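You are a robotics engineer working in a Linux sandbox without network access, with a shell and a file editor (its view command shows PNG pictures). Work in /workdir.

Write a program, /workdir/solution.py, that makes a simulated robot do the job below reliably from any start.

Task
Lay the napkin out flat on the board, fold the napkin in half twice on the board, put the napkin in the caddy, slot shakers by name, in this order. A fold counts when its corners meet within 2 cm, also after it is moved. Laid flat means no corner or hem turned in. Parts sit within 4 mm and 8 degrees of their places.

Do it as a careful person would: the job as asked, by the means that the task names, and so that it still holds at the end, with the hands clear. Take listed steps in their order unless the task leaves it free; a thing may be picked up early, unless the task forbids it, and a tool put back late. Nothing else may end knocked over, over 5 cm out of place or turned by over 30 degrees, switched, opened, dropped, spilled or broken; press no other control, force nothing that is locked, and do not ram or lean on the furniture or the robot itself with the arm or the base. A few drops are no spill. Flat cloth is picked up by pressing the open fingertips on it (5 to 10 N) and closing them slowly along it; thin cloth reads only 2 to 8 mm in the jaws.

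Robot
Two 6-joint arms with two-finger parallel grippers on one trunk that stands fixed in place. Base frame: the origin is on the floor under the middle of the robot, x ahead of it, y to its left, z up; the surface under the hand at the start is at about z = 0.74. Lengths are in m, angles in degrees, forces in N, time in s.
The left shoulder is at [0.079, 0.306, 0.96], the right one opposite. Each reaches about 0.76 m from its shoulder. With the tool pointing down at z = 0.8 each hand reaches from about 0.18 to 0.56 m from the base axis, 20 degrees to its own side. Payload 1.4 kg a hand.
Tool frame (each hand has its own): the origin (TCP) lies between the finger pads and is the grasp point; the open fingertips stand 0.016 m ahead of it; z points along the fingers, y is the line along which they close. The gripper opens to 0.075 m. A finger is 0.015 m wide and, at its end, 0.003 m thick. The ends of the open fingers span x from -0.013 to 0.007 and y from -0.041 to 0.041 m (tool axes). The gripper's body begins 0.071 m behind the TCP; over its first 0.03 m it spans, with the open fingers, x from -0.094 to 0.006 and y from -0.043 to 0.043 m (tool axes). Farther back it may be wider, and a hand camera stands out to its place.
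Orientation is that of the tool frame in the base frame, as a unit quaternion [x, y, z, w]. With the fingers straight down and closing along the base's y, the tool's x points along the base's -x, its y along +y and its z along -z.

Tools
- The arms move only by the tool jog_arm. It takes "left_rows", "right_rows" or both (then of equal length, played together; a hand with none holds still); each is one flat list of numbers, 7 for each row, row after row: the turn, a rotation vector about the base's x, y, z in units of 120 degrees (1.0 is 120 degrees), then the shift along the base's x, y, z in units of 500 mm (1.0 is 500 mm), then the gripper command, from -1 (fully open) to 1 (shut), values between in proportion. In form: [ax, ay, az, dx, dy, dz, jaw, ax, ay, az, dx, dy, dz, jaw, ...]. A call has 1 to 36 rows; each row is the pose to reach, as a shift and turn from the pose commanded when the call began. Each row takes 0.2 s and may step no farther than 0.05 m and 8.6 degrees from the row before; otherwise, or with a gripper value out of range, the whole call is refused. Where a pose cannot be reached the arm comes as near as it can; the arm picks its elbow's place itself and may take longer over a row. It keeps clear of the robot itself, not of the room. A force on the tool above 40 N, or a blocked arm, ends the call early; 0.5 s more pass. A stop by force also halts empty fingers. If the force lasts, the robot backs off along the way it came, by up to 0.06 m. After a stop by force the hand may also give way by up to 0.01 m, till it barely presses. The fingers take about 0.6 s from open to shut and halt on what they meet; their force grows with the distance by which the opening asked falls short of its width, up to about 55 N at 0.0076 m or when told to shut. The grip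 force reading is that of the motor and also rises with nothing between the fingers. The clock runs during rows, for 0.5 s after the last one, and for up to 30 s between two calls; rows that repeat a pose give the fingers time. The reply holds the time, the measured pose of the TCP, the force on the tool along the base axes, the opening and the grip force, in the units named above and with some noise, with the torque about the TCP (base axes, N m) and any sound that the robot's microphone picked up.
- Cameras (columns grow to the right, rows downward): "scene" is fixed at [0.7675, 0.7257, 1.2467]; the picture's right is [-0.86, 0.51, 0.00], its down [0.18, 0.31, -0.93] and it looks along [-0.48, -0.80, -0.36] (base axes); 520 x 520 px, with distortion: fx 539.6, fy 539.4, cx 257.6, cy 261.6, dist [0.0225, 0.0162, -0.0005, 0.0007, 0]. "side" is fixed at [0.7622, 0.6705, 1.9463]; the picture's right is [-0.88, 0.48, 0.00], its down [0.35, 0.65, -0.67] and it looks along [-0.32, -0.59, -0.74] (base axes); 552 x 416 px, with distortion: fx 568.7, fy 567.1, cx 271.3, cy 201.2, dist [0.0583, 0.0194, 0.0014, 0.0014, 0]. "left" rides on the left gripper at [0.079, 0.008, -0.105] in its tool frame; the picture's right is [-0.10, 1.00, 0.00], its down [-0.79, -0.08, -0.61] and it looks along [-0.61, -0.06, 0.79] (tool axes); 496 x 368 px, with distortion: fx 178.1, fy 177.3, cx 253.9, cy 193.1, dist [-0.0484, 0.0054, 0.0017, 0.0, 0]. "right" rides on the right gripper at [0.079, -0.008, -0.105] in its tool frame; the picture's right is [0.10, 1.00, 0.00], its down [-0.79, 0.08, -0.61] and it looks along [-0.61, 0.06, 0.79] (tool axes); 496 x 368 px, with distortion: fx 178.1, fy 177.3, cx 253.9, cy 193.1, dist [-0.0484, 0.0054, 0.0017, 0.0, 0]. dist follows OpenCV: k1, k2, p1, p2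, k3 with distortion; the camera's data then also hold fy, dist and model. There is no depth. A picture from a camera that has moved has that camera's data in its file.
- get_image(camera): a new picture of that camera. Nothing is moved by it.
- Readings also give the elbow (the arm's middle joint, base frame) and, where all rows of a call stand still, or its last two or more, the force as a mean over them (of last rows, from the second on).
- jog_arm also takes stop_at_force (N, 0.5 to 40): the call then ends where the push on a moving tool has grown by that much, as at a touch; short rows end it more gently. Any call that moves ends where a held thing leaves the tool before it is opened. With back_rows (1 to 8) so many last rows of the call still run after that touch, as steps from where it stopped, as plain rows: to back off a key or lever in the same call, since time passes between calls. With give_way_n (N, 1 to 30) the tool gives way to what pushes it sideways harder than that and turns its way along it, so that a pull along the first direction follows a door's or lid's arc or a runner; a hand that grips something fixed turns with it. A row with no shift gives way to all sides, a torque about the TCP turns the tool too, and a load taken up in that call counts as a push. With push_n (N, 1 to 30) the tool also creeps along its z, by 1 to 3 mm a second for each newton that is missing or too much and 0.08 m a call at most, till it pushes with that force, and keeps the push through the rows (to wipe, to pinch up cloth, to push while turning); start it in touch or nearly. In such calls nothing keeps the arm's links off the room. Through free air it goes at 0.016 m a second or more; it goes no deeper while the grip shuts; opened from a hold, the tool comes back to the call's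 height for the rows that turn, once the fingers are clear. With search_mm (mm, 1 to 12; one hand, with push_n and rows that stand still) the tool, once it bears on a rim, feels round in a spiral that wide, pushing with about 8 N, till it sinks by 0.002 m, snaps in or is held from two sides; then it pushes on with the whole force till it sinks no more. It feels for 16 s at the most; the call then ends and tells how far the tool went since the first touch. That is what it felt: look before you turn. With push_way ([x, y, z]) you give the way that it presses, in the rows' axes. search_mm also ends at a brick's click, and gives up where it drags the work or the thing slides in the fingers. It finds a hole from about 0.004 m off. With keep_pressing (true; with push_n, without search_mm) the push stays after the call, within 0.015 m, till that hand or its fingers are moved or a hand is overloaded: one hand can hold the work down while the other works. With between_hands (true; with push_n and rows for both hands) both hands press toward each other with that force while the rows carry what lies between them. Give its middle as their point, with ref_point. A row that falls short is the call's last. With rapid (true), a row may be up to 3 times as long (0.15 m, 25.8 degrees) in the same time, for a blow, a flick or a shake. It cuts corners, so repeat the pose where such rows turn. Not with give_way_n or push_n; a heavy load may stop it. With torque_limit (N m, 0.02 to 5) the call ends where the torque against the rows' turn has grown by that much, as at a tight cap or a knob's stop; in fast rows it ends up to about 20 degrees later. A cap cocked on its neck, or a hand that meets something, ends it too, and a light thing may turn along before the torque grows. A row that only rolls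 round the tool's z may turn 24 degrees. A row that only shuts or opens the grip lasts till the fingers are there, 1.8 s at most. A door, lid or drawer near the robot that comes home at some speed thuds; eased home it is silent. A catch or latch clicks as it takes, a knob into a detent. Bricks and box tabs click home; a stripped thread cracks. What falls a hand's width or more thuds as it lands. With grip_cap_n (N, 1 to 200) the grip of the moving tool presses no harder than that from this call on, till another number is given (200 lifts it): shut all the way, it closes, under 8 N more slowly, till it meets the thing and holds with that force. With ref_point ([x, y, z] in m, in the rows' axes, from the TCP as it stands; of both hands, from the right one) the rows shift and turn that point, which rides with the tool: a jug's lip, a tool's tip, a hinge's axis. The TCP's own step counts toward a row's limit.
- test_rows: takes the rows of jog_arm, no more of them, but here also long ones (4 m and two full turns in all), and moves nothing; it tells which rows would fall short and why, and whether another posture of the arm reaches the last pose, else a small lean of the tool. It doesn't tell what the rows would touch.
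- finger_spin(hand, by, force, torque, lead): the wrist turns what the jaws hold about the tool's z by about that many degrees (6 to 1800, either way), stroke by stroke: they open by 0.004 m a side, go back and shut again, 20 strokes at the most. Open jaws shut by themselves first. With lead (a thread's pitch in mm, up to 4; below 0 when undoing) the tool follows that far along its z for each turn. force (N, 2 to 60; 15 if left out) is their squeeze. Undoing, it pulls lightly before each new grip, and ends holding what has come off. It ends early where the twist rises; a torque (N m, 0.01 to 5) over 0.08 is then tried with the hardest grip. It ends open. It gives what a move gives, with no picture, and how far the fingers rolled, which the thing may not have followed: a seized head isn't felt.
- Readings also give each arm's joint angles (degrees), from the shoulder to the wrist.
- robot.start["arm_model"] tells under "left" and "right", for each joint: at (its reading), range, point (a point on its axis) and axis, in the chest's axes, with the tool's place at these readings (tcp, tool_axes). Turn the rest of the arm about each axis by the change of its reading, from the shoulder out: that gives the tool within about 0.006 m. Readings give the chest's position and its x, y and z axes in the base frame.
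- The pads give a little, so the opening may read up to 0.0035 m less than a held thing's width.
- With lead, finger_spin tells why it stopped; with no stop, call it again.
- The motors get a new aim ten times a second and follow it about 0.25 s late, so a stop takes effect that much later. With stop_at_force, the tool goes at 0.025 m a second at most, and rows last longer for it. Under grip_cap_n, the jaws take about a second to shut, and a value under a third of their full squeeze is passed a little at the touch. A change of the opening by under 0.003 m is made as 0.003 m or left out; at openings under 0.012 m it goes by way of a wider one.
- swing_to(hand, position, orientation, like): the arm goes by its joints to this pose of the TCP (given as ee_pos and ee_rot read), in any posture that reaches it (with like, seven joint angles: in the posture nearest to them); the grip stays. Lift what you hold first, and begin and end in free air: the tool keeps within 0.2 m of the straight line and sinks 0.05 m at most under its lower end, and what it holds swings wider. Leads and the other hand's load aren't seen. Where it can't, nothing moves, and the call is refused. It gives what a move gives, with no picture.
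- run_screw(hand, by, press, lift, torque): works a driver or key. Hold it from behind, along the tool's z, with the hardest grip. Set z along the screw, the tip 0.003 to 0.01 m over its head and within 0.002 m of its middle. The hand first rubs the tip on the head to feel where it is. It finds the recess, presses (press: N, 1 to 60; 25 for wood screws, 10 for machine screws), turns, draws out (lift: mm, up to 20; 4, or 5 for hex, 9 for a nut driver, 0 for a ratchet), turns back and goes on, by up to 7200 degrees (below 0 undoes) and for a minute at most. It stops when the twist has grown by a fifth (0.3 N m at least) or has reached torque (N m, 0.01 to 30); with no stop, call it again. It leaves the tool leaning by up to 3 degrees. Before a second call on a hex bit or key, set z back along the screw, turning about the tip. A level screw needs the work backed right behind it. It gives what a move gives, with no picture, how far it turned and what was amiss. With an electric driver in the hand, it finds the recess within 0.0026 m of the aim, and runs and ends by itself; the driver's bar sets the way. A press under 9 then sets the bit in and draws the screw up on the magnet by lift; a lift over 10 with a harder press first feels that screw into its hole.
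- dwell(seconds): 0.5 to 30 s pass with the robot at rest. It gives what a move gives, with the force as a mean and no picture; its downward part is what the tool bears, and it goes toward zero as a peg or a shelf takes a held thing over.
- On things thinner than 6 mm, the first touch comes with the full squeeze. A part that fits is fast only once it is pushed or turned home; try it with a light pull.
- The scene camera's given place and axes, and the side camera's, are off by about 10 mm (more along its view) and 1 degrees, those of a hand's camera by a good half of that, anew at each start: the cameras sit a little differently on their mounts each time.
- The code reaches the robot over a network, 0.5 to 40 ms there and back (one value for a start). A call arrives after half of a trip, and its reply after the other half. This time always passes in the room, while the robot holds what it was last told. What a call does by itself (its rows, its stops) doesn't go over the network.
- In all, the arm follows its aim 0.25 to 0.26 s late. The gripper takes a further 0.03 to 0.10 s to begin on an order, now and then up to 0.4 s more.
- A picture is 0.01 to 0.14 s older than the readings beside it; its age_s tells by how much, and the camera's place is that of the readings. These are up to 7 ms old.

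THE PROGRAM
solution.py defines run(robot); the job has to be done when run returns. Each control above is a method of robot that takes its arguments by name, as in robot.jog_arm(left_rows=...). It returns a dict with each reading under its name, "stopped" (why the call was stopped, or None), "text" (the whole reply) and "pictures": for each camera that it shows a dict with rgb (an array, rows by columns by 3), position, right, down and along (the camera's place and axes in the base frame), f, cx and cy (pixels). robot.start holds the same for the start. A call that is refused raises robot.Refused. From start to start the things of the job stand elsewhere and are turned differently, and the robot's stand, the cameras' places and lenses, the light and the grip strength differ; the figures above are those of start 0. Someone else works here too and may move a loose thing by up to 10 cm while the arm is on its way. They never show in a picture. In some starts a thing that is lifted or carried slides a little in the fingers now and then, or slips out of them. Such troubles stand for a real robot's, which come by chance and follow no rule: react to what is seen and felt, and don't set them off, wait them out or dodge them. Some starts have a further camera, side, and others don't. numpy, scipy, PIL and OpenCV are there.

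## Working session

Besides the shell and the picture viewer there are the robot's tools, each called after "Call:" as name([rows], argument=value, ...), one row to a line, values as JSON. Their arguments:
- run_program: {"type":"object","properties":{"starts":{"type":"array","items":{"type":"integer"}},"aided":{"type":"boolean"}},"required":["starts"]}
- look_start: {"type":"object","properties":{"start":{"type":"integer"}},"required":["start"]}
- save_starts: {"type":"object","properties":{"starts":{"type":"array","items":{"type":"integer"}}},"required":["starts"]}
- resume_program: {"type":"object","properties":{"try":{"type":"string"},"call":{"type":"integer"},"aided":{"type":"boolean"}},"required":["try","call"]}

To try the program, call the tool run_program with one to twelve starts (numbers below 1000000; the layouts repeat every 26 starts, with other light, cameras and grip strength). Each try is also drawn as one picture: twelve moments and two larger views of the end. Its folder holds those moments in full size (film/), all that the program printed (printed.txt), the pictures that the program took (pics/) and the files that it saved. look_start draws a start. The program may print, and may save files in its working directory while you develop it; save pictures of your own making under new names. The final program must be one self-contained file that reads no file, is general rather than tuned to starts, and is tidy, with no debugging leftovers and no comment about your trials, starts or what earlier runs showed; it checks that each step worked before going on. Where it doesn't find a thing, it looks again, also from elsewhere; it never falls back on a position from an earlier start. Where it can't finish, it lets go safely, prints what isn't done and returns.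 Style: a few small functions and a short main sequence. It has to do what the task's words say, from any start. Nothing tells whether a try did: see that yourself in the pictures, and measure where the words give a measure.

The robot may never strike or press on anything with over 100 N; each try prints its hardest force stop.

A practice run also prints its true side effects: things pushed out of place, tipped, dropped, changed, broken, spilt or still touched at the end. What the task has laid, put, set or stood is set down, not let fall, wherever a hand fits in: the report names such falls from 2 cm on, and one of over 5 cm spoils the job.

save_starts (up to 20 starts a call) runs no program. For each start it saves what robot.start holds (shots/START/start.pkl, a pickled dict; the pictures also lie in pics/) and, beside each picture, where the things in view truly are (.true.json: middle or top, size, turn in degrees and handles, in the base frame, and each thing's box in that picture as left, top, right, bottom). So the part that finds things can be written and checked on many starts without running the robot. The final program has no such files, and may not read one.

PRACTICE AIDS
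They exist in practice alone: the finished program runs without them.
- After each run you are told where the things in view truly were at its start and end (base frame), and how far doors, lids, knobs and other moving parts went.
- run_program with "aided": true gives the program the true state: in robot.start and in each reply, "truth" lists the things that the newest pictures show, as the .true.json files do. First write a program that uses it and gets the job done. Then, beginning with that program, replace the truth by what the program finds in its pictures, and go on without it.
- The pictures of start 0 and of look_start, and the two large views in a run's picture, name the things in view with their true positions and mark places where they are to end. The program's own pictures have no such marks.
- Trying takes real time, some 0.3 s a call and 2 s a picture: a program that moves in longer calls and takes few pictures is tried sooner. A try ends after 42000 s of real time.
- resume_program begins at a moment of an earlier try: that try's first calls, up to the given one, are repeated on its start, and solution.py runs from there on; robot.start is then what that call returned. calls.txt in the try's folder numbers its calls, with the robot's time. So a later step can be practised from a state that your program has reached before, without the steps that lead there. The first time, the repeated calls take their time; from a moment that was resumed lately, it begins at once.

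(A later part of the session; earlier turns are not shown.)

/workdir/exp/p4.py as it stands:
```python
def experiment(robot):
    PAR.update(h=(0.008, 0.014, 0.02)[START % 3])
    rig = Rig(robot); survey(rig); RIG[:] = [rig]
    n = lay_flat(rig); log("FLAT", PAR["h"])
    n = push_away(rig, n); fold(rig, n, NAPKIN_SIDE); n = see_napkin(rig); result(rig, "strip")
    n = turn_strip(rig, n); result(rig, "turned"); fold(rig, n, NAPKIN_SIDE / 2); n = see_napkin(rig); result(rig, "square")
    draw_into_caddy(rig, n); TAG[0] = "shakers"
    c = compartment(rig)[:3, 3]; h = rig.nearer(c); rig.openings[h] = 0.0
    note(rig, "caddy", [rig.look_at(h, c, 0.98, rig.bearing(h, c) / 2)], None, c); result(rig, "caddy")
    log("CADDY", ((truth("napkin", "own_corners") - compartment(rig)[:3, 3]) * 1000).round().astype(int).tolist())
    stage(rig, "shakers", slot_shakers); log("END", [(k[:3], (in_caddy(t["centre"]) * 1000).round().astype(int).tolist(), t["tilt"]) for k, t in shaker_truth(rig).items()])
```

```bash
cd /workdir; cat exp/e15.py exp/e16.py exp/e21.py exp/g5.py | cut -c1-230; for r in 037 038 039 040 041 049 050 051 082 091; do echo "== $r"; grep -v "checkpoint\|fingers" runs/${r}_*/log.txt | cut -c1-190 | tail -7; done
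```

```text
def zoom(tag, h):
    im = SPY[0].get_image(camera=h)["pictures"][h]["rgb"][90:270, 160:340]
    cv2.imwrite("s%03d_%s.png" % (SPY[0].n, tag), im[..., ::-1])
def rolled(T, axis, deg):
    tip = apply(T, TIP); R = turn(np.radians(deg) * np.asarray(axis)) @ T[:3, :3]; return pose(tip - R @ TIP, R)
def edge_push(rig, h, hem, out, heading, d, o, roll, n):
    b = d + o; axis = np.cross(UP, out)
    T = rolled(reach_pose(rig, h, at_height(hem + (o - d) / 2 * out, BOARD_Z), heading), axis, roll); rig.openings[h] = b
    rig.go({h: [shifted(T, 0.08 * UP), shifted(T, 0.03 * UP)]}); rig.go({h: shifted(T, 0.014 * UP)}, 0.1); rig.settle({h: shifted(T, 0.014 * UP)})
    rig.grip({h: b}, rows=7, push_n=n, push_way=[0, 0, -1]); log("touch", ((rig.tip(h) - apply(T, TIP)) * 1000).round(), "roll", np.degrees(np.arcsin(rig.tool(h)[2, 1])).round(1))
    ops = list(np.linspace(b, 0, int(b / 0.004) + 1)) + [0, 0, 0]
    rig.jog({h: [(np.r_[-out * (b - o_) / 2, 0, 0, 0], o_) for o_ in ops]}, push_n=n, push_way=[0, 0, -1])
    log("shut", ((rig.tip(h) - at_height(hem - d * out, BOARD_Z)) * 1000).round(), rig.gap(h), "tilt", round(np.degrees(np.arccos(-T[2, 2]))))
    rig.go({h: shifted(rig.tool(h), 0.02 * UP)}, 0.05); zoom("pinched", h)
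def experiment(robot):
    rig = resumed(robot, "015", 0); V = variant()
    C = truth_now(rig); B = truth("board", "top"); h = "right"; d = V["d"]
    E = (C[1] + C[2]) / 2 + V["f"] * 0.16 * X; G = (C[0] + C[3]) / 2 + V["f"] * 0.16 * X
    edge_push(rig, h, E, Y, 0, d, V.get("o", 0.012), V.get("roll", 2.5), V.get("n", 9)); state(rig, "pinched")
    if rig.gap(h) < 0.0003: return
    L = 0.16 - d; mid = at_height((E + G) / 2, BOARD_Z); k = V.get("k", 0.8)
    P = lambda a: rolled(tool_pose(mid + L * np.cos(np.radians(a)) * Y + (0.012 + k * L * np.sin(np.radians(a))) * UP, 0), X, V.get("end", 40) * a / 180)
    rig.go({h: [P(a) for a in (20, 45, 70, 90)]}, 0.1); state(rig, "hang", ("scene", "right"))
    rig.go({h: [P(a) for a in (115, 140, 165, 180)]}, 0.1); state(rig, "down", ("scene",)); zoom("down", h)
    rig.jog({h: [(np.r_[-Y * s, 0, 0, 0], o) for s, o in ((0, 0.013), (0.01, 0.025), (0.025, 0.035), (0.04, 0.035), (0.055, 0.035), (0.07, 0.035))]}); zoom("open", h)
    rig.go({h: shifted(rig.tool(h), 0.08 * UP)}, 0.1)
    top_view(rig, "fold2", truth("napkin")); C = state(rig, "fold2", ("scene",)); log("SPREAD", spread(C)); park(rig); checkpoint(rig)
def rolled(T, axis, deg):
    tip = apply(T, TIP); R = turn(np.radians(deg) * np.asarray(axis)) @ T[:3, :3]; return pose(tip - R @ TIP, R)
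def zoom(tag, h):
    im = SPY[0].get_image(camera=h)["pictures"][h]["rgb"][60:300, 130:370]
    cv2.imwrite("s%03d_%s.png" % (SPY[0].n, tag), im[..., ::-1])
def edge_push(rig, h, hem, out, heading, d, o, roll, n, cap=15):
    b = d + o; axis = np.cross(UP, out)
    T = rolled(reach_pose(rig, h, at_height(hem + (o - d) / 2 * out, BOARD_Z), heading), axis, roll); rig.openings[h] = b
    rig.go({h: [shifted(T, 0.08 * UP), shifted(T, 0.03 * UP)]}); rig.go({h: shifted(T, 0.014 * UP)}, 0.1); rig.settle({h: shifted(T, 0.014 * UP)})
    rig.grip({h: b}, rows=7, push_n=n, push_way=[0, 0, -1]); log("touch", ((rig.tip(h) - apply(T, TIP)) * 1000).round(), "outer lower by deg", -np.degrees(np.arcsin(rig.tool(h)[2, 1] * np.sign(rig.tool(h)[:3, 1] @ out))).round(1))
    ops = list(np.linspace(b, 0, int(b / 0.004) + 1)) + [0, 0, 0]
    rig.jog({h: [(np.r_[-out * (b - o_) / 2, 0, 0, 0], o_) for o_ in ops]}, push_n=n, push_way=[0, 0, -1])
    log("shut", ((rig.tip(h) - at_height(hem - d * out, BOARD_Z)) * 1000).round(), rig.gap(h), rig.reading[h + "_finger_force"], "tilt", round(np.degrees(np.arccos(-T[2, 2]))))
    rig.go({h: shifted(rig.tool(h), 0.02 * UP)}, 0.05); zoom("pinched", h)
def play(rig, h, poses, **opt):
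    A = rig.read_pose(h); P = [rig.as_read(h, rig.eased(h, T)) for T in poses]
    rig.jog({h: [(np.r_[(T - A)[:3, 3], rotvec_of(T[:3, :3] @ A[:3, :3].T)], rig.openings[h]) for T in P]}, **opt)
def experiment(robot):
    rig = resumed(robot, "015", 0); V = variant()
    C = truth_now(rig); B = truth("board", "top"); h = "right"; d = V["d"]
    G = (C[1] + C[2]) / 2 + V["f"] * 0.155 * X; E = (C[0] + C[3]) / 2 + V["f"] * 0.155 * X
    edge_push(rig, h, E, -Y, 0, d, V.get("o", 0.012), V.get("roll", 4), V.get("n", 7)); state(rig, "pinched")
    if rig.gap(h) < 0.0003: return
    L = 0.158 - d; mid = at_height((E + G) / 2, BOARD_Z); k = V.get("k", 0.9)
    P = lambda a: rolled(tool_pose(mid - L * np.cos(np.radians(a)) * Y + (0.015 + k * L * np.sin(np.radians(a))) * UP, 0), X, -V.get("end", 0) * a / 180)
    if V.get("rows"):
        play(rig, h, [P(a) for a in np.linspace(0, 180, V["rows"] + 1)[1:]] + [P(180)], rapid=True)
    else:
        rig.go({h: [P(a) for a in (20, 45, 70, 90)]}, 0.1); state(rig, "hang", ("scene",))
        rig.go({h: [P(a) for a in (115, 140, 165, 180)]}, 0.1)
    state(rig, "down", ("scene",))
    rig.grip({h: 0.075}, rows=4); zoom("open", h)
    rig.go({h: shifted(rig.tool(h), 0.08 * UP)}, 0.1)
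    top_view(rig, "fold2", truth("napkin")); C = state(rig, "fold2"); log("SPREAD", spread(C)); park(rig); checkpoint(rig)
def rolled(T, axis, deg):
    tip = apply(T, TIP); R = turn(np.radians(deg) * np.asarray(axis)) @ T[:3, :3]; return pose(tip - R @ TIP, R)
def zoom(tag, h):
    im = SPY[0].get_image(camera=h)["pictures"][h]["rgb"][60:300, 130:370]
    cv2.imwrite("s%03d_%s.png" % (SPY[0].n, tag), im[::-1, ::-1, ::-1])
def edge_push(rig, h, hem, out, heading, d, o, roll, n, shut=0.0):
    b = d + o; axis = np.cross(UP, out)
    T = rolled(reach_pose(rig, h, at_height(hem + (o - d) / 2 * out, BOARD_Z), heading), axis, roll); rig.openings[h] = b
    rig.go({h: [shifted(T, 0.08 * UP), shifted(T, 0.03 * UP)]}); rig.go({h: shifted(T, 0.014 * UP)}, 0.1); rig.settle({h: shifted(T, 0.014 * UP)})
    rig.grip({h: b}, rows=7, push_n=n, push_way=[0, 0, -1]); touch = ((rig.tip(h) - apply(T, TIP)) * 1000).round()
    ops = list(np.linspace(b, shut, int((b - shut) / 0.004) + 1)) + [shut] * 3
    rig.jog({h: [(np.r_[-out * (b - o_) / 2, 0, 0, 0], o_) for o_ in ops]}, push_n=n, push_way=[0, 0, -1])
    log("touch", touch, "shut", ((rig.tip(h) - at_height(hem - d * out, BOARD_Z)) * 1000).round(), rig.gap(h), rig.reading[h + "_finger_force"], "tilt", round(np.degrees(np.arccos(-T[2, 2]))))
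    rig.go({h: shifted(rig.tool(h), 0.02 * UP)}, 0.05)
def fold2(rig, V):
    C = truth_now(rig); h = "right"; d = V.get("d", .045); f = V.get("f", .45)
    G = (C[1] + C[2]) / 2 + f * 0.155 * X; E = (C[0] + C[3]) / 2 + f * 0.155 * X
    edge_push(rig, h, E, -Y, 0, d, V.get("o", 0.012), V.get("roll", 4), V.get("n", 7), V.get("shut", 0))
    L = 0.158 - d; mid = at_height((E + G) / 2, BOARD_Z); k = V.get("k", 0.9)
    P = lambda a: rolled(tool_pose(mid - L * np.cos(np.radians(a)) * Y + (0.015 + k * L * np.sin(np.radians(a))) * UP + np.array([V.get("dx", 0), V.get("dy", 0), V.get("dz", 0)]) * a / 180, 0), X, -V.get("end", 0) * a / 180)
    rig.go({h: [P(a) for a in (20, 45, 70, 90, 115, 140, 165, 180)]}, 0.1); state(rig, "down"); log(rig.gap(h), rig.reading[h + "_finger_force"])
    rig.grip({h: 0.075}, rows=4)
    rig.go({h: shifted(rig.tool(h), 0.04 * UP)}, 0.1); zoom("open", h); C = state(rig, "fold2"); log("SPREAD", spread(C))
def stow(rig, V):
    C = truth_now(rig); h = "right"; d = V.get("cd", .035); K = apply(rig.world.frame("caddy"), [-0.036, 0, 0.006])
    O = C[1:3].mean(0) + 0.151 * X - 0.151 * Y; u = direction(-45)
    edge_push(rig, h, O, u, 45, d, 0.015, V.get("croll", 4), 7, V.get("cshut", 0)); state(rig, "held"); zoom("held", h)
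    L = 0.222 - d; a = at_height(rig.tip(h), BOARD_Z); c = a - L * u; e = K - 0.111 * u
    arc = lambda c, an, k=1.0: tool_pose(c + L * np.cos(np.radians(an)) * u + (0.01 + k * L * np.sin(np.radians(an))) * UP, 45)
    if V.get("lift", 1):
        rig.go({h: [tool_pose(a + 0.1 * UP, 45), tool_pose(at_height(a - 0.05 * u, 1.0), 45)]}, 0.1); state(rig, "hang", ("scene",))
        rig.go({h: [tool_pose(at_height(e, 1.0), 45)]}, 0.1); state(rig, "over")
        rig.go({h: [arc(e, 85, 0.97), arc(e, 65, 0.93), arc(e, 45, 0.9), arc(e, 20, 0.9), arc(e, 0)]}, 0.08)
    else:
        rig.go({h: [tool_pose(at_height(a, 0.79), 45), tool_pose(at_height(K - 0.06 * X + 0.12 * Y, 0.795), 20), tool_pose(at_height(K - 0.02 * X + 0.02 * Y, 0.78), 35), arc(e, 0)]}, 0.08)
    state(rig, "in", ("scene",))
    rig.grip({h: 0.06}, rows=4); rig.go({h: shifted(rig.tool(h), 0.07 * UP)}, 0.1); top_view(rig, "stowed", K); C = state(rig, "stowed"); log("SPREAD", spread(C), ((truth("napkin") - K) * 1000).round())
def experiment(robot):
    V = variant(); rig = resumed(robot, "039", 0)
    stow(rig, V)
def flip(rig, n, v, free):
    ends = {"left": n.corners[1], "right": n.corners[2]}
    along = unit(ends["left"] - ends["right"]); back = -np.cross(along, UP); d = v.get("d", 0.027)
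    pinches = {}; tilts = dict(zip(HANDS, v.get("tilts", (0, 0)))); heads = dict(zip(HANDS, v.get("heads", (45, -45))))
    for hand, corner in ends.items():
        out = unit(back + side_of(hand) * along)
        if abs(heads[hand]) == 90: out, corner, dd = back, corner - 0.012 * side_of(hand) * along, 0.033
        else: dd = d
        pinches[hand] = p = Pinch(corner - dd * out, corner + 0.01 * out, heads[hand], share=0)
        if tilts[hand]: p.pose = lambda rig, hand, p=p: tool_pose(p.middle, p.heading, tilts[hand])
    log("room", rig.have_room({h: p.pose(rig, h) for h, p in pinches.items()}))
    if pick_up(rig, pinches):
        tips(rig, "picked")
        B = board_top(rig)[:3, 3]; xc = max(B[0] - 0.16, 0.28); y0 = np.clip(0, B[1] - v["play"], B[1] + v["play"])
        w = np.linalg.norm(rig.tip("left") - rig.tip("right")); yaw = v.get("yaw", 0)
        def at(x, z, s): return {h: tool_pose([x, y0 + side_of(h) * w / 2, BOARD_Z + z], pinches[h].heading + s * yaw * side_of(h), tilts[h]) for h in HANDS}
        def path(pts, speed=0.1): return rig.go({h: [at(*p)[h] for p in pts] for h in HANDS}, speed)
        log(path([(xc - 0.04, 0.14, 0.3), (xc + 0.02, 0.135, 0.5), (xc + 0.10, 0.06, 1)])); C = tips(rig, "low"); snap2("low")
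        if free:
            goal = {"left": C[free[0]], "right": C[free[1]]}; a = unit((goal["left"] - goal["right"]) * [1, 1, 0])
            goal = {h: goal[h] - d * unit(side_of(h) * a + np.cross(a, UP)) for h in HANDS}
        else:
            g = C[2:].mean(0) - d * unit(AHEAD + LEFT); goal = {"left": g, "right": g - w * LEFT}
        T = {h: tool_pose(at_height(goal[h], BOARD_Z + v.get("h", 0.012)), pinches[h].heading + yaw * side_of(h), tilts[h]) for h in HANDS}
        log(rig.go(T, 0.06)); rig.settle(T); tips(rig, "placed"); snap2("placed", "left")
        rig.grip(dict.fromkeys(HANDS, v.get("open", 0.03)), rows=4); tips(rig, "opened"); snap2("opened", "left")
        rig.rise(HANDS, CLEAR_Z, 0.1)
    else: let_go(rig, pinches)
def experiment(robot):
    v = variant(); rig = resumed(robot, v["run"], v["k"]); TAG[0] = "x"
    n = see_napkin(rig); pairs(rig, "before"); TAG[0] = "flipped"
    flip(rig, n, v, v.get("free")); see_napkin(rig); pairs(rig, "after")
== 037
[7 145s] touch [1. 1. 8.] roll -0.2
[8 148s] shut [ 7. 13.  9.] 0.0019 tilt 18
[11 149s] @pinched [[-102, -143, 1], [-91, 165, 4], [-81, 166, 13], [-103, -137, 2]] sides [308, 13, 304, 6] diag [310, 302] open 0.5 top 22
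[14 152s] @hang [[-102, -143, 1], [-93, 163, 4], [-97, -39, 92], [-103, -137, 2]] sides [306, 220, 133, 6] diag [138, 300] open 0.4 top 102
[16 155s] @down [[-102, -143, 1], [-136, 70, 1], [-77, -159, 7], [-105, -137, 4]] sides [216, 237, 36, 7] diag [30, 209] open 0.34 top 36
[23 160s] @fold2 [[-100, -207, -1], [-137, 16, 1], [-79, -228, 2], [-104, -201, 2]] sides [226, 251, 37, 8] diag [30, 219] open 0.35 top 33
[23 160s] SPREAD 250
== 038
[7 145s] touch [1. 0. 9.] roll -1.6
[8 148s] shut [11. 19.  9.] 0.0029 tilt 21
[11 149s] @pinched [[-104, -138, 1], [-65, 169, 23], [-72, 166, 37], [-105, -132, 2]] sides [310, 16, 302, 6] diag [308, 304] open 0.49 top 41
[14 152s] @hang [[-103, -139, 1], [-78, -22, 92], [-84, -42, 93], [-104, -134, 2]] sides [150, 21, 131, 5] diag [135, 146] open 0.29 top 92
[16 155s] @down [[-103, -140, 1], [-59, -147, 50], [-67, -156, 55], [-107, -135, 3]] sides [66, 13, 69, 7] diag [67, 68] open 0.23 top 54
[23 160s] @fold2 [[-104, -206, 1], [-57, -238, 28], [-76, -249, 27], [-107, -202, 3]] sides [63, 22, 61, 5] diag [58, 66] open 0.24 top 43
[23 160s] SPREAD 66
== 039
[4 141s] touch [ 0. -2.  7.] outer lower by deg 3.7
[5 146s] shut [-1. -5.  7.] 0.0019 18.9 tilt 4
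[8 146s] @pinched [[-72, -157, 1], [-95, 158, 1], [-104, 159, 2], [-77, -150, 10]] sides [316, 9, 310, 12] diag [318, 309] open 0.48 top 28
[10 149s] @hang [[-54, -52, 116], [-95, 158, 1], [-104, 159, 2], [-63, -45, 112]] sides [243, 9, 235, 12] diag [245, 234] open 0.32 top 136
[12 152s] @down [[-83, 86, 12], [-95, 158, 1], [-104, 159, 2], [-74, 79, 13]] sides [74, 9, 86, 11] diag [77, 83] open 0.27 top 48
[18 157s] @fold2 [[-86, 146, 17], [-95, 158, 1], [-103, 160, 3], [-87, 159, 24]] sides [22, 8, 26, 15] diag [26, 24] open 0.27 top 27
[18 157s] SPREAD 26
== 040
[0 0s] variant f=.45,d=.045,rows=3
[4 142s] touch [-1. -1.  7.] outer lower by deg 3.8
[5 146s] shut [ 2. -4.  6.] 0.0022 31.2 tilt 4
[8 147s] @pinched [[-76, -155, 1], [-95, 158, 1], [-104, 160, 2], [-78, -146, 9]] sides [314, 9, 307, 12] diag [316, 305] open 0.48 top 27
[10 148s] @down [[-74, 82, 4], [-96, 158, 1], [-104, 161, 2], [-92, 109, 17]] sides [79, 9, 55, 35] diag [85, 52] open 0.25 top 48
[16 157s] @fold2 [[-93, 61, 6], [-95, 158, 1], [-103, 160, 2], [-102, 112, 4]] sides [97, 8, 48, 52] diag [100, 46] open 0.25 top 35
[16 157s] SPREAD 99
== 041
[6 142s] touch [1. 1. 7.] outer lower by deg 4.1
[7 147s] shut [ 1. -2.  6.] 0.0026 17.2 tilt 4
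[10 148s] @pinched [[-97, -118, 1], [-96, 158, 1], [-108, 156, 2], [-95, -112, 35]] sides [276, 12, 270, 35] diag [274, 272] open 0.48 top 35
[12 150s] @hang [[-99, -2, 113], [-96, 158, 1], [-108, 157, 2], [-97, 8, 146]] sides [195, 12, 208, 35] diag [194, 209] open 0.32 top 146
[14 153s] @down [[-97, 107, 13], [-96, 158, 1], [-108, 157, 1], [-96, 116, 46]] sides [52, 12, 62, 34] diag [53, 62] open 0.27 top 46
[20 157s] @fold2 [[-99, 142, 22], [-94, 159, 1], [-106, 158, 3], [-102, 156, 31]] sides [27, 12, 28, 17] diag [26, 31] open 0.27 top 37
[20 157s] SPREAD 31
== 049
[6 171s] touch [-2. -1.  9.] shut [13. -2.  9.] 0.0026 22.1 tilt 16
[8 172s] @held [[-79, 144, 15], [-92, 153, 1], [-100, 155, 3], [-83, 158, 18]] sides [21, 8, 23, 15] diag [27, 20] open 0.26 top 32
[11 175s] @hang [[-24, 74, 46], [-33, 23, 12], [-37, 24, 5], [-8, 79, 29]] sides [62, 8, 67, 24] diag [66, 64] open 0.1 top 235
[13 179s] @over [[-151, -317, 73], [-184, -346, 51], [-185, -346, 42], [-146, -321, 57]] sides [49, 9, 49, 17] diag [54, 46] open 0.11 top 252
[15 184s] @in [[-128, -368, -10], [-168, -394, -15], [-176, -391, -15], [-131, -355, -14]] sides [49, 9, 58, 14] diag [54, 54] open 0.17 top 22
[20 194s] @stowed [[-106, -375, 5], [-156, -344, -15], [-132, -324, -15], [-99, -355, -15]] sides [62, 32, 45, 29] diag [61, 58] open 0.1 top 185
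[20 194s] SPREAD 61 [-33.   3.  93.]
== 050
[0 0s] variant cd=.035,lift=0
[8 172s] touch [0. 1. 9.] shut [14. -0.  9.] 0.0024 27.1 tilt 16
[10 173s] @held [[-77, 144, 16], [-91, 152, 1], [-99, 155, 3], [-83, 157, 19]] sides [22, 9, 23, 15] diag [28, 20] open 0.26 top 26
[13 181s] @in [[-129, -273, -3], [-150, -263, -15], [-152, -259, -9], [-132, -261, -3]] sides [26, 7, 21, 12] diag [27, 22] open 0.26 top 23
[18 196s] @stowed [[-144, -264, -2], [-160, -257, -15], [-162, -252, -9], [-143, -254, -4]] sides [21, 8, 20, 10] diag [22, 21] open 0.27 top 7
[18 196s] SPREAD 22 [-26.  19.   4.]
== 051
[5 171s] touch [-1.  0.  9.] shut [16.  2.  9.] 0.0029 17.5 tilt 16
[7 172s] @held [[-83, 145, 15], [-93, 154, 1], [-101, 155, 3], [-84, 159, 19]] sides [19, 8, 24, 15] diag [24, 21] open 0.24 top 27
[10 175s] @hang [[-6, 97, 59], [-16, 70, 28], [3, 78, 30], [-3, 109, 49]] sides [42, 21, 37, 16] diag [36, 46] open 0.09 top 236
[12 179s] @over [[-144, -292, 78], [-173, -317, 59], [-141, -314, 53], [-142, -281, 65]] sides [43, 33, 35, 17] diag [33, 48] open 0.1 top 258
[14 184s] @in [[-125, -338, -7], [-153, -367, -8], [-135, -333, -5], [-124, -317, -5]] sides [41, 39, 19, 21] diag [11, 59] open 0.18 top 21
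[19 190s] @stowed [[-140, -330, -8], [-164, -361, -8], [-152, -324, -12], [-141, -308, -5]] sides [39, 39, 21, 22] diag [14, 57] open 0.19 top 24
[19 190s] SPREAD 57 [-11.  -0.  11.]
== 082
[18 282s] room True 0.13269232165847236
[27 300s] pick True [('l', 't20', [4, -3], 0.0024), ('r', 't20', [6, 4], 0.002)]
[29 302s] #hang2 [[27, -22, 9], [28, -10, 10], [57, 1, 38], [62, 10, 36]] L [-1, -12, -1] R [5, 9, -2] spread 54
[31 307s] None
[32 307s] #laid [[39, -31, 1], [46, -15, 1], [51, 9, 14], [55, 17, 15]] L [-7, -16, 0] R [4, 8, 1] spread 52
[39 322s] @fold2 z[12  1  1 10] open 0.26 err [  1 124 168 132] A0.25 [138 160 130 179] b[ 3  3 -6 13]
[40 322s] #square [[40, -31, 1], [48, -15, 1], [53, 9, 10], [57, 18, 12]] L [-8, -16, 0] R [4, 9, 2] spread 53
== 091
[18 305s] None
[19 305s] #low [[-16, -39, 60], [-108, -151, 1], [62, -21, 1], [67, -11, 1]] tips [[-18, -37, 62], [-22, -154, 59]] [0.0017, 0.0027]
[21 307s] None
[25 309s] #placed [[47, -36, 10], [-65, -138, 15], [68, -21, 1], [75, -12, 1]] tips [[46, -35, 12], [44, -151, 12]] [0.0017, 0.0027]
[28 316s] #opened [[42, -31, 4], [-66, -137, 15], [70, -25, 0], [78, -16, 2]] tips [[46, -32, 10], [42, -156, 8]] [0.0303, 0.0303]
[35 326s] @flippe z[ 1  4 15  1] open 0.24 err [  2 114  35 131] A0.23 [146 160 128 160] b[6 3 0 3]
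[36 326s] #after [[41, -32, 4], [-66, -137, 15], [70, -24, 1], [78, -15, 1]] L [107, 105, -11] R [8, 9, 0] spread 188
```

```bash
cd /workdir; ls; wc -l parts/*.py exp/base.py exp/wrap.py exp/p4.py; ls runs | tail -15
```

```text
__pycache__
build.sh
dev
exp
last.sh
parts
pics
runs
shots
show.py
solution.py
start0
tmp
  139 parts/10_geometry.py
  213 parts/20_view.py
   96 parts/30_world.py
  235 parts/40_rig.py
  102 parts/50_napkin_sight.py
  262 parts/60_cloth.py
  123 parts/70_shaker_sight.py
  176 parts/80_shakers.py
   26 exp/base.py
   81 exp/wrap.py
   11 exp/p4.py
 1464 total
093_start12
093_start15
093_start2
093_start23
093_start5
093_start7
094_start10
094_start12
094_start13
094_start14
094_start2
094_start21
094_start5
094_start7
094_start9
```

```bash
cd /workdir; cat parts/10_geometry.py parts/20_view.py parts/30_world.py
```

```text
"""Lay a napkin flat, fold it twice, put it in the caddy and slot the shakers by name."""
import cv2
import numpy as np
from scipy import ndimage
from scipy.optimize import linear_sum_assignment
from scipy.spatial.transform import Rotation

HANDS = ("left", "right")
AHEAD, LEFT, UP = np.eye(3)
TABLE_Z = 0.74
BOARD_SIZE = np.array([0.38, 0.40, 0.022])
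CADDY_SIZE = np.array([0.33, 0.26, 0.03])
COMPARTMENT_MIDDLE = np.array([-0.036, 0.0, 0.006])
NAPKIN_SIDE = 0.318
CORNER_SIGNS = np.array([[1, 1, 0], [-1, 1, 0], [-1, -1, 0], [1, -1, 0]])      # anticlockwise from the far left
BOARD_Z = TABLE_Z + BOARD_SIZE[2]
CLEAR_Z = 0.88                                     # fingertips at this height pass over everything
PLATFORM_EDGE = np.array([0.165, 0.0, 0.875])      # the upper front edge of the robot's own platform
FULL_OPENING = 0.075
TIP = np.array([0.0, 0.0, 0.016])                  # between the fingertips, in tool axes
FINGER_POINT = np.array([0.004, 0.039, 0.016])     # the point of an open finger that its camera sees
CAMERA_PLACE = np.array([0.079, 0.0, -0.105])


class Unfinished(Exception):
    """A step could not be done."""


# ---------------------------------------------------------------- geometry

def unit(v):
    v = np.asarray(v, float)
    return v / (np.linalg.norm(v, axis=-1, keepdims=True) + 1e-12)


def at_height(xy, z):
    return np.array([xy[0], xy[1], z])


def turn(rotvec):
    return cv2.Rodrigues(np.asarray(rotvec, float))[0]


def rotvec_of(R):
    return Rotation.from_matrix(R).as_rotvec()


def direction(degrees):
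    return np.array([np.cos(np.radians(degrees)), np.sin(np.radians(degrees)), 0.0])


def heading_of(v):
    return np.degrees(np.arctan2(v[1], v[0]))


def wrap(degrees, period=360):
    return (degrees + period / 2) % period - period / 2


def pose(position, R=None):
    T = np.eye(4)
    T[:3, 3] = position
    if R is not None:
        T[:3, :3] = R
    return T


def apply(T, points):
    return np.asarray(points, float) @ T[:3, :3].T + T[:3, 3]


def shifted(T, step):
    return pose(T[:3, 3] + step, T[:3, :3])


def nudged(T, twist):
    return pose(T[:3, 3] + twist[:3], turn(twist[3:]) @ T[:3, :3])


def leaned(T, rotvec):
    """The tool turned about its fingertips."""
    R = turn(rotvec) @ T[:3, :3]
    return pose(apply(T, TIP) - R @ TIP, R)


def tool_pose(point, heading, tilt=0.0, held=TIP):
    """The tool with its point `held` at `point`, its fingers leaning by `tilt` toward `heading`."""
    R = turn(np.radians(heading) * UP) @ turn([0, -np.radians(tilt), 0]) @ np.diag([-1.0, 1.0, -1.0])
    return pose(point - R @ held, R)


class Arm:
    """The kinematics of one arm, with the errors by which it differs from its readings."""

    JOINTS = [0, 1, 3, 4, 5, 6]
    # Spread of: joint offsets, sag of three joints, shift and lean of the base, shift and turn of the camera.
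    ERROR_SPREAD = np.r_[np.radians([1, 1, 1, 2, 2, 2.5]), [0.02, 0.02, 0.05], [0.006] * 3, [0.008, 0.015],
                         [0.006, 0.006, 0.015], [0.012] * 3]

    def __init__(self, model, chest):
        self.home = np.radians(model["at"])[self.JOINTS]
        self.limits = np.radians(model["range"])[self.JOINTS]
        self.limits[2, 0] = np.radians(33)          # a straighter elbow makes the arm unsteady
        self.points = np.array(model["point"])[self.JOINTS] + chest
        self.axes = unit(np.array(model["axis"])[self.JOINTS])
        self.tool = pose(np.add(model["tcp"], chest), Rotation.from_matrix(np.transpose(model["tool_axes"])).as_matrix())
        self.base = self.points[0]

    def chain(self, q):
        T, points, axes = np.eye(4), [], []
        for point, axis, angle in zip(self.points, self.axes, q - self.home):
            points.append(apply(T, point))
            axes.append(T[:3, :3] @ axis)
            R = turn(axis * angle)
            T = T @ pose(point - R @ point, R)
        return T @ self.tool, np.array(points), np.array(axes)

    def correction(self, q, errors):
        """The transform from the tool's pose as read to its true pose."""
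        read, points, axes = self.chain(q)
        lever = ((points[5] + 0.05 * read[:3, 2] - points[1:4]) * np.cross(axes[1:4], UP)).sum(1)
        true = self.chain(q + errors[:6] + np.r_[0, errors[6:9] * lever, 0, 0])[0]
        R = turn([errors[12], errors[13], 0])
        return pose(self.base - R @ self.base + errors[9:12], R) @ true @ np.linalg.inv(read)

    def solve(self, target, margin=0.03):
        """Joint angles for a pose, and by how far (m) they miss it."""
        offset = target[:3, 3] - self.base
        q = np.array([np.arctan2(offset[1], offset[0]) * self.axes[0, 2], 0.4, 1.4, 1.0, 1.57, 0.0])
        for _ in range(30):
            T, points, axes = self.chain(q)
            error = np.r_[target[:3, 3] - T[:3, 3], 0.2 * rotvec_of(target[:3, :3] @ T[:3, :3].T)]
            jacobian = np.vstack([np.cross(axes, T[:3, 3] - points).T, 0.2 * axes.T])
            step = np.linalg.solve(jacobian.T @ jacobian + 2e-4 * np.eye(6), jacobian.T @ error)
            moved = np.clip(q + step * min(1, 0.6 / (np.abs(step).max() + 1e-9)), *(self.limits + [margin, -margin]).T)
            if np.abs(moved - q).max() < 1e-3:
                break
            q = moved
        return q, np.linalg.norm(error)


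# ---------------------------------------------------------------- pictures

def sample(image, uv):
    uv = np.asarray(uv, np.float32)
    flat = uv if uv.ndim == 3 else uv.reshape(-1, 1, 2)
    values = cv2.remap(image, flat, None, cv2.INTER_LINEAR, borderMode=cv2.BORDER_CONSTANT)
    return values.reshape(uv.shape[:-1] + image.shape[2:])


def tones(rgb):
    """Brightness, and the logs of red over green and of green over blue."""
    logs = np.log(np.maximum(rgb, 0) + 4)
    return rgb.max(-1), logs[..., 0] - logs[..., 1], logs[..., 1] - logs[..., 2]


def is_board(rgb):
    value, red, yellow = tones(rgb)
    return (value > 45) & (yellow > 0.14) & (red > 0.06) & (red < 0.08 + 0.75 * yellow)


def is_caddy(rgb):
    value, red, yellow = tones(rgb)
    return (value > 15) & (red > 0.15) & (yellow > 0.04) & (red > 0.08 + 0.75 * yellow)


def is_check(rgb):
    """The red and pink squares of the napkin."""
    value, red, yellow = tones(rgb)
    return (value > 30) & (red > 0.22) & (yellow < 0.04 + 0.1 * red)


def is_table(rgb):
    value, red, yellow = tones(rgb)
    return (value > 55) & (np.abs(red) < 0.11) & (np.abs(yellow) < 0.14)


class View:
    """A picture and the pose of the camera that took it."""

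    def __init__(self, picture):
        self.rgb = picture["rgb"].astype(np.float32)
        self.focal = np.array([picture["f"], picture.get("fy", picture["f"])])
        self.centre = np.array([picture["cx"], picture["cy"]])
        self.dist = np.array(picture.get("dist", np.zeros(5)), float)
        axes = np.transpose([picture["right"], picture["down"], picture["along"]])
        self.pose = pose(picture["position"], Rotation.from_matrix(axes).as_matrix())
        self.free = np.ones(self.rgb.shape[:2], np.float32)

    @property
    def place(self):
        return self.pose[:3, 3]

    def project(self, points, T=None):
        T = self.pose if T is None else T
        local = (np.asarray(points) - T[:3, 3]) @ T[:3, :3]
        x, y = np.moveaxis(local[..., :2] / np.maximum(local[..., 2:], 1e-3), -1, 0)
        k1, k2, p1, p2, k3 = self.dist
        r = np.minimum(x * x + y * y, 5)
        scale = 1 + r * (k1 + r * (k2 + r * k3))
        bent = [x * scale + 2 * p1 * x * y + p2 * (r + 2 * x * x), y * scale + p1 * (r + 2 * y * y) + 2 * p2 * x * y]
        return np.stack(bent, -1) * self.focal + self.centre

    def rays(self, uv):
        flat = ((np.asarray(uv, float) - self.centre) / self.focal).reshape(-1, 1, 2)
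        flat = cv2.undistortPointsIter(flat, np.eye(3), self.dist, None, None, (3, 30, 1e-9)).reshape(-1, 2)
        return np.c_[flat, np.ones(len(flat))] @ self.pose[:3, :3].T

    def on_plane(self, uv, z):
        rays = self.rays(uv)
        return self.place + rays * ((z - self.place[2]) / rays[:, 2:])

    def colours(self, points):
        """The colour at each point, and whether the point is in free view."""
        uv = self.project(points)
        return sample(self.rgb, uv), (sample(self.free, uv) > 0.99) & self.faces(points)

    def faces(self, points):
        """Whether the points lie in front of the camera and clear of the robot's platform."""
        rays = np.asarray(points) - self.place
        passing = self.place[0] + rays[..., 0] * np.clip((PLATFORM_EDGE[2] - self.place[2]) / rays[..., 2], 0, 1)
        return (rays @ self.pose[:3, 2] > 0.03) & (passing > PLATFORM_EDGE[0])

    def hide(self, points, margin=3):
        """Marks the hull of these points as covered."""
        hull = cv2.convexHull(np.clip(self.project(points), -2000, 2000).astype(np.int32))
        cv2.fillConvexPoly(self.free, hull, 0)
        cv2.polylines(self.free, [hull], True, 0, 2 * margin)

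    def hide_gripper(self, tool, opening, margin=3):
        for side in (-1, 1):
            inner = opening / 2
            tip = [[x, side * (inner + y), 0.016] for x in (-0.013, 0.006) for y in (0, 0.003)]
            root = [[x, side * (inner + y), -0.071] for x in (-0.094, 0.006) for y in (0, 0.024)]
            self.hide(apply(tool, tip + root), margin)
        body = [[x, y, z] for x in (-0.094, 0.006) for y in (-0.05, 0.05) for z in (-0.066, -0.13)]
        self.hide(apply(tool, body), margin)


class Grid:
    """A level raster on which pictures are laid out as seen from above; rows run along x, columns along y."""

    def __init__(self, middle, size, step):
        self.step = step
        self.origin = np.asarray(middle[:2]) - np.asarray(size[:2]) / 2
        self.shape = tuple(np.round(np.asarray(size[:2]) / step).astype(int) + 1)
        self.xy = self.place(np.stack(np.indices(self.shape), -1))

    def place(self, cell):
        return self.origin + np.asarray(cell) * self.step

    def cell(self, xy):
        return (np.asarray(xy)[..., :2] - self.origin) / self.step

    def picture(self, view, z):
        return view.colours(np.dstack([self.xy, np.full(self.shape, z)]))

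    def peak(self, score):
        return self.place(np.unravel_index(np.argmax(score), self.shape))


def white_of(view):
    """The colour cast of a camera, taken from the pale table top."""
    rgb, seen = Grid((0.5, 0), (0.5, 1.6), 0.01).picture(view, TABLE_Z)
    value, red, yellow = tones(rgb)
    rgb = rgb[seen & (value < 250) & (np.abs(red - 0.05) < 0.2) & (np.abs(yellow - 0.08) < 0.25)]
    if len(rgb) < 20:
        return np.ones(3, np.float32)
    rgb = rgb[rgb[:, 1] >= np.percentile(rgb[:, 1], 60)]
    return np.median(rgb / rgb[:, 1:2], axis=0).astype(np.float32)


def find_checks(views):
    """The rough middle of the napkin: the place where red and white squares lie thickest together."""
    grid, score = Grid((0.45, 0), (0.8, 1.6), 0.004), 0
    for view in views:
        rgb, seen = grid.picture(view, BOARD_Z + 0.01)
        red, white = (ndimage.uniform_filter(1.0 * (seen & test(rgb)), 8) for test in (is_check, is_table))
        score = score + ndimage.gaussian_filter(red * white, 14)
    return grid.peak(score) if score.max() > 0.02 else None


def find_rectangle(views, belongs, size, near, within):
    """The rough middle of a rectangle of this size and colour that has bare table around it."""
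    grid = Grid(near, size[:2] + 2 * within + 0.06, 0.005)
    inside, around = np.zeros(grid.shape), np.zeros(grid.shape)
    for view in views:
        rgb, seen = grid.picture(view, BOARD_Z)
        cloth = ndimage.uniform_filter(1.0 * is_check(rgb), 9) * (belongs is is_board) > 0.1
        thing, table = belongs(rgb) | cloth, is_table(rgb) & ~cloth
        inside += seen * (1.0 * thing - table)
        around += seen * (1.0 * table - thing)

    def total(image, extra):
        window = np.round((size[:2] + extra) / grid.step).astype(int)
        return ndimage.uniform_filter(image, window, mode="constant") * window.prod()

    score = total(inside, 0) + 2 * (total(around, 0.06) - total(around, 0))
    score[np.linalg.norm(grid.xy - near, axis=-1) > within] = 0
    return grid.peak(score) if score.max() > 0.2 * size[:2].prod() / grid.step ** 2 else None


def box_outline(size, eye, count=36):
    """Points on the outline of a box as seen from `eye`, with their outward and lengthwise directions."""
    rows = []
    for axis, sign in ((0, 1), (0, -1), (1, 1), (1, -1)):
        out, along = sign * np.eye(3)[axis], np.eye(3)[1 - axis]
        middle = out * size[axis] / 2
        middle = middle + UP * (0 if (eye - middle) @ out > 0 else size[2])
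        rows += [(middle + s * size[1 - axis] * along, out, along) for s in np.linspace(-0.47, 0.47, count)]
    return np.moveaxis(np.array(rows), 1, 0)


def find_edges(view, points, outward, along, belongs, reach):
    """Seeks the step from a thing's colour to the table's across each outline point."""
    uv = view.project(points)
    tangent = unit(view.project(points + 1e-3 * along) - uv)
    normal = tangent[:, ::-1] * [-1, 1]
    normal *= np.sign(((view.project(points + 1e-3 * outward) - uv) * normal).sum(1))[:, None]
    steps = np.arange(-reach - 4, reach + 4.1, 0.5)
    line = uv[:, None] + steps[:, None] * normal[:, None]
    rgb = sum(sample(view.rgb, line + k * tangent[:, None]) for k in (-1.5, 0, 1.5)) / 3
    free = sample(view.free, line) > 0.99
    signal = rgb @ ([1, 1, -2] if belongs is is_board else [0, -1, 0])
    drop = -ndimage.gaussian_filter1d(signal, 1.8, axis=1, order=1)
    fits = np.roll(belongs(rgb) & free, 5, 1) & np.roll(is_table(rgb) & free, -5, 1)
    fits &= (drop > 1.5) & (drop >= np.roll(drop, 1, 1)) & (drop >= np.roll(drop, -1, 1))
    fits[:, :8] = fits[:, -8:] = False
    found = fits.any(1) & view.faces(points + 0.005 * outward)
    best = np.where(fits, drop, 0).argmax(1)[found]
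    before, peak, after = (drop[found, best + k] for k in (-1, 0, 1))
    offset = steps[best] + 0.25 * (before - after) / (before - 2 * peak + after - 1e-9)
    return found, uv[found] + offset[:, None] * normal[found], normal[found]


def find_fingertip(brightness, near):
    """The point of the dark finger that stands near this pixel."""
    left, top = np.round(near).astype(int) - [30, 28]
    patch = cv2.GaussianBlur(brightness, (0, 0), 0.6)[top:top + 70, left:left + 60]
    patch = cv2.resize(patch, None, fx=4, fy=4, interpolation=cv2.INTER_CUBIC)
    dark, behind = np.percentile(patch, 4), np.median(patch[:110])
    for _ in range(2):
        labels, count = ndimage.label(patch < (dark + behind) / 2)
        feet = np.bincount(labels[-1], minlength=count + 1)[1:]
        if not feet.any():
            return None
        rows, columns = np.nonzero(labels == 1 + feet.argmax())
        row, column = rows.min(), columns[rows < rows.min() + 8].mean()
        if row < 16 or not 12 < column < 228:
            return None
        behind = np.median(patch[row - 14:row - 8, int(column) - 12:int(column) + 12])
    return np.array([left + column / 4 - 0.375, top + row / 4 - 0.5]) if behind > dark + 40 else None


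# ---------------------------------------------------------------- calibration

class World:
    """Estimates the arms' errors and the poses of board and caddy together, from the hands' pictures."""

    PARTS = {"left": slice(0, 20), "right": slice(20, 40), "board": slice(40, 43), "caddy": slice(43, 46)}
    BOXES = {"board": (BOARD_SIZE, is_board), "caddy": (CADDY_SIZE, is_caddy)}
    PLAY = np.r_[[0.001] * 3, [0.003] * 3]          # what the joints' play adds to one picture
    LOST = np.array([0.025, 0.025, 0.06])

    def __init__(self, start):
        self.arms = {hand: Arm(start["arm_model"][hand], start["chest position"]) for hand in HANDS}
        self.state = np.zeros(46)
        self.covariance = np.diag(np.r_[Arm.ERROR_SPREAD, Arm.ERROR_SPREAD, self.LOST, self.LOST] ** 2)

    def reset(self, name, xy):
        part = self.PARTS[name]
        self.state[part] = [xy[0], xy[1], 0]
        self.covariance[part, :] = self.covariance[:, part] = 0
        self.covariance[part, part] = np.diag(self.LOST ** 2)

    def loosen(self):
        """Allows for board and caddy having slid a little."""
        self.covariance[40:, 40:] += np.diag(np.tile([0.003, 0.003, 0.008], 2) ** 2)

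    def frame(self, name, state=None):
        """The frame of the board or caddy, at the middle of its underside."""
        x, y, yaw = (self.state if state is None else state)[self.PARTS[name]]
        return pose([x, y, TABLE_Z], turn(yaw * UP))

    def correction(self, hand, q, state=None):
        return self.arms[hand].correction(q, (self.state if state is None else state)[self.PARTS[hand]])

    def mount(self, hand, state=None):
        """The true camera in the frame of the camera as given."""
        errors = (self.state if state is None else state)[self.PARTS[hand]]
        return pose(errors[14:17], turn(errors[17:20]))

    def update(self, measure, parts, rounds):
        """An iterated Kalman update. `measure(state, round)` gives a residual function of the state and the play."""
        prior = np.r_[self.state, np.zeros(6)]
        information = np.zeros((52, 52))
        information[:46, :46] = np.linalg.inv(self.covariance)
        information[46:, 46:] = np.diag(self.PLAY ** -2.0)
        active = np.r_[tuple(self.PARTS[part] for part in parts) + (slice(46, 52),)]
        state, total = prior.copy(), information
        for scale in rounds:
            residual = measure(state, scale)
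            for _ in range(3):
                error = residual(state)
                jacobian = np.zeros((len(error), 52))
                for k in active:
                    jacobian[:, k] = (residual(state + 1e-5 * np.eye(52)[k]) - error) / 1e-5
                weighted = jacobian.T / (1 + (error / scale) ** 2)
                total = information + weighted @ jacobian
                state -= np.linalg.solve(total, weighted @ error + information @ (state - prior))
        self.state, self.covariance = state[:46], np.linalg.inv(total)[:46, :46]
        return state

    def register(self, hand, view, q, rough=False):
        """Fits a hand's picture to the outlines of board and caddy; returns how many edge points of each were found and in view."""
        given, counts = view.given_pose, {}

        def camera(state):
            return nudged(self.correction(hand, q, state) @ given @ self.mount(hand, state), state[46:])

        def measure(state, scale):
            view.pose, edges = camera(state), {}
            for name, (size, belongs) in self.BOXES.items():
                T = self.frame(name, state)
                points, outward, along = box_outline(size, apply(np.linalg.inv(T), view.place))
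                found, uv, normal = find_edges(view, apply(T, points), outward @ T[:3, :3].T, along @ T[:3, :3].T,
                                               belongs, round(6 * scale))
                edges[name] = points[found], uv, normal
                counts[name] = found.sum(), view.colours(apply(T, points))[1].sum()

            def residual(state):
                T = camera(state)
                return np.concatenate([((view.project(apply(self.frame(name, state), points), T) - uv) * normal).sum(1)
                                       for name, (points, uv, normal) in edges.items()])
            return residual

        view.pose = camera(self.update(measure, (hand, "board", "caddy"), (5, 3, 1.5, 0.5) if rough else (1.5, 0.5)))
        return counts

    def register_fingers(self, hand, view, brightness):
        """Fits the camera's mount to where it sees the open fingertips; returns whether it saw both."""
        points = apply(view.tool_in_camera, [FINGER_POINT * [1, -1, 1], FINGER_POINT])
        seen = [find_fingertip(brightness, uv) for uv in view.project(points, self.mount(hand))]
        if any(tip is None for tip in seen):
            return False
        self.update(lambda *_: lambda state: 2 * (view.project(points, self.mount(hand, state)) - seen).ravel(),
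                    (hand,), (100,))
        return True
```

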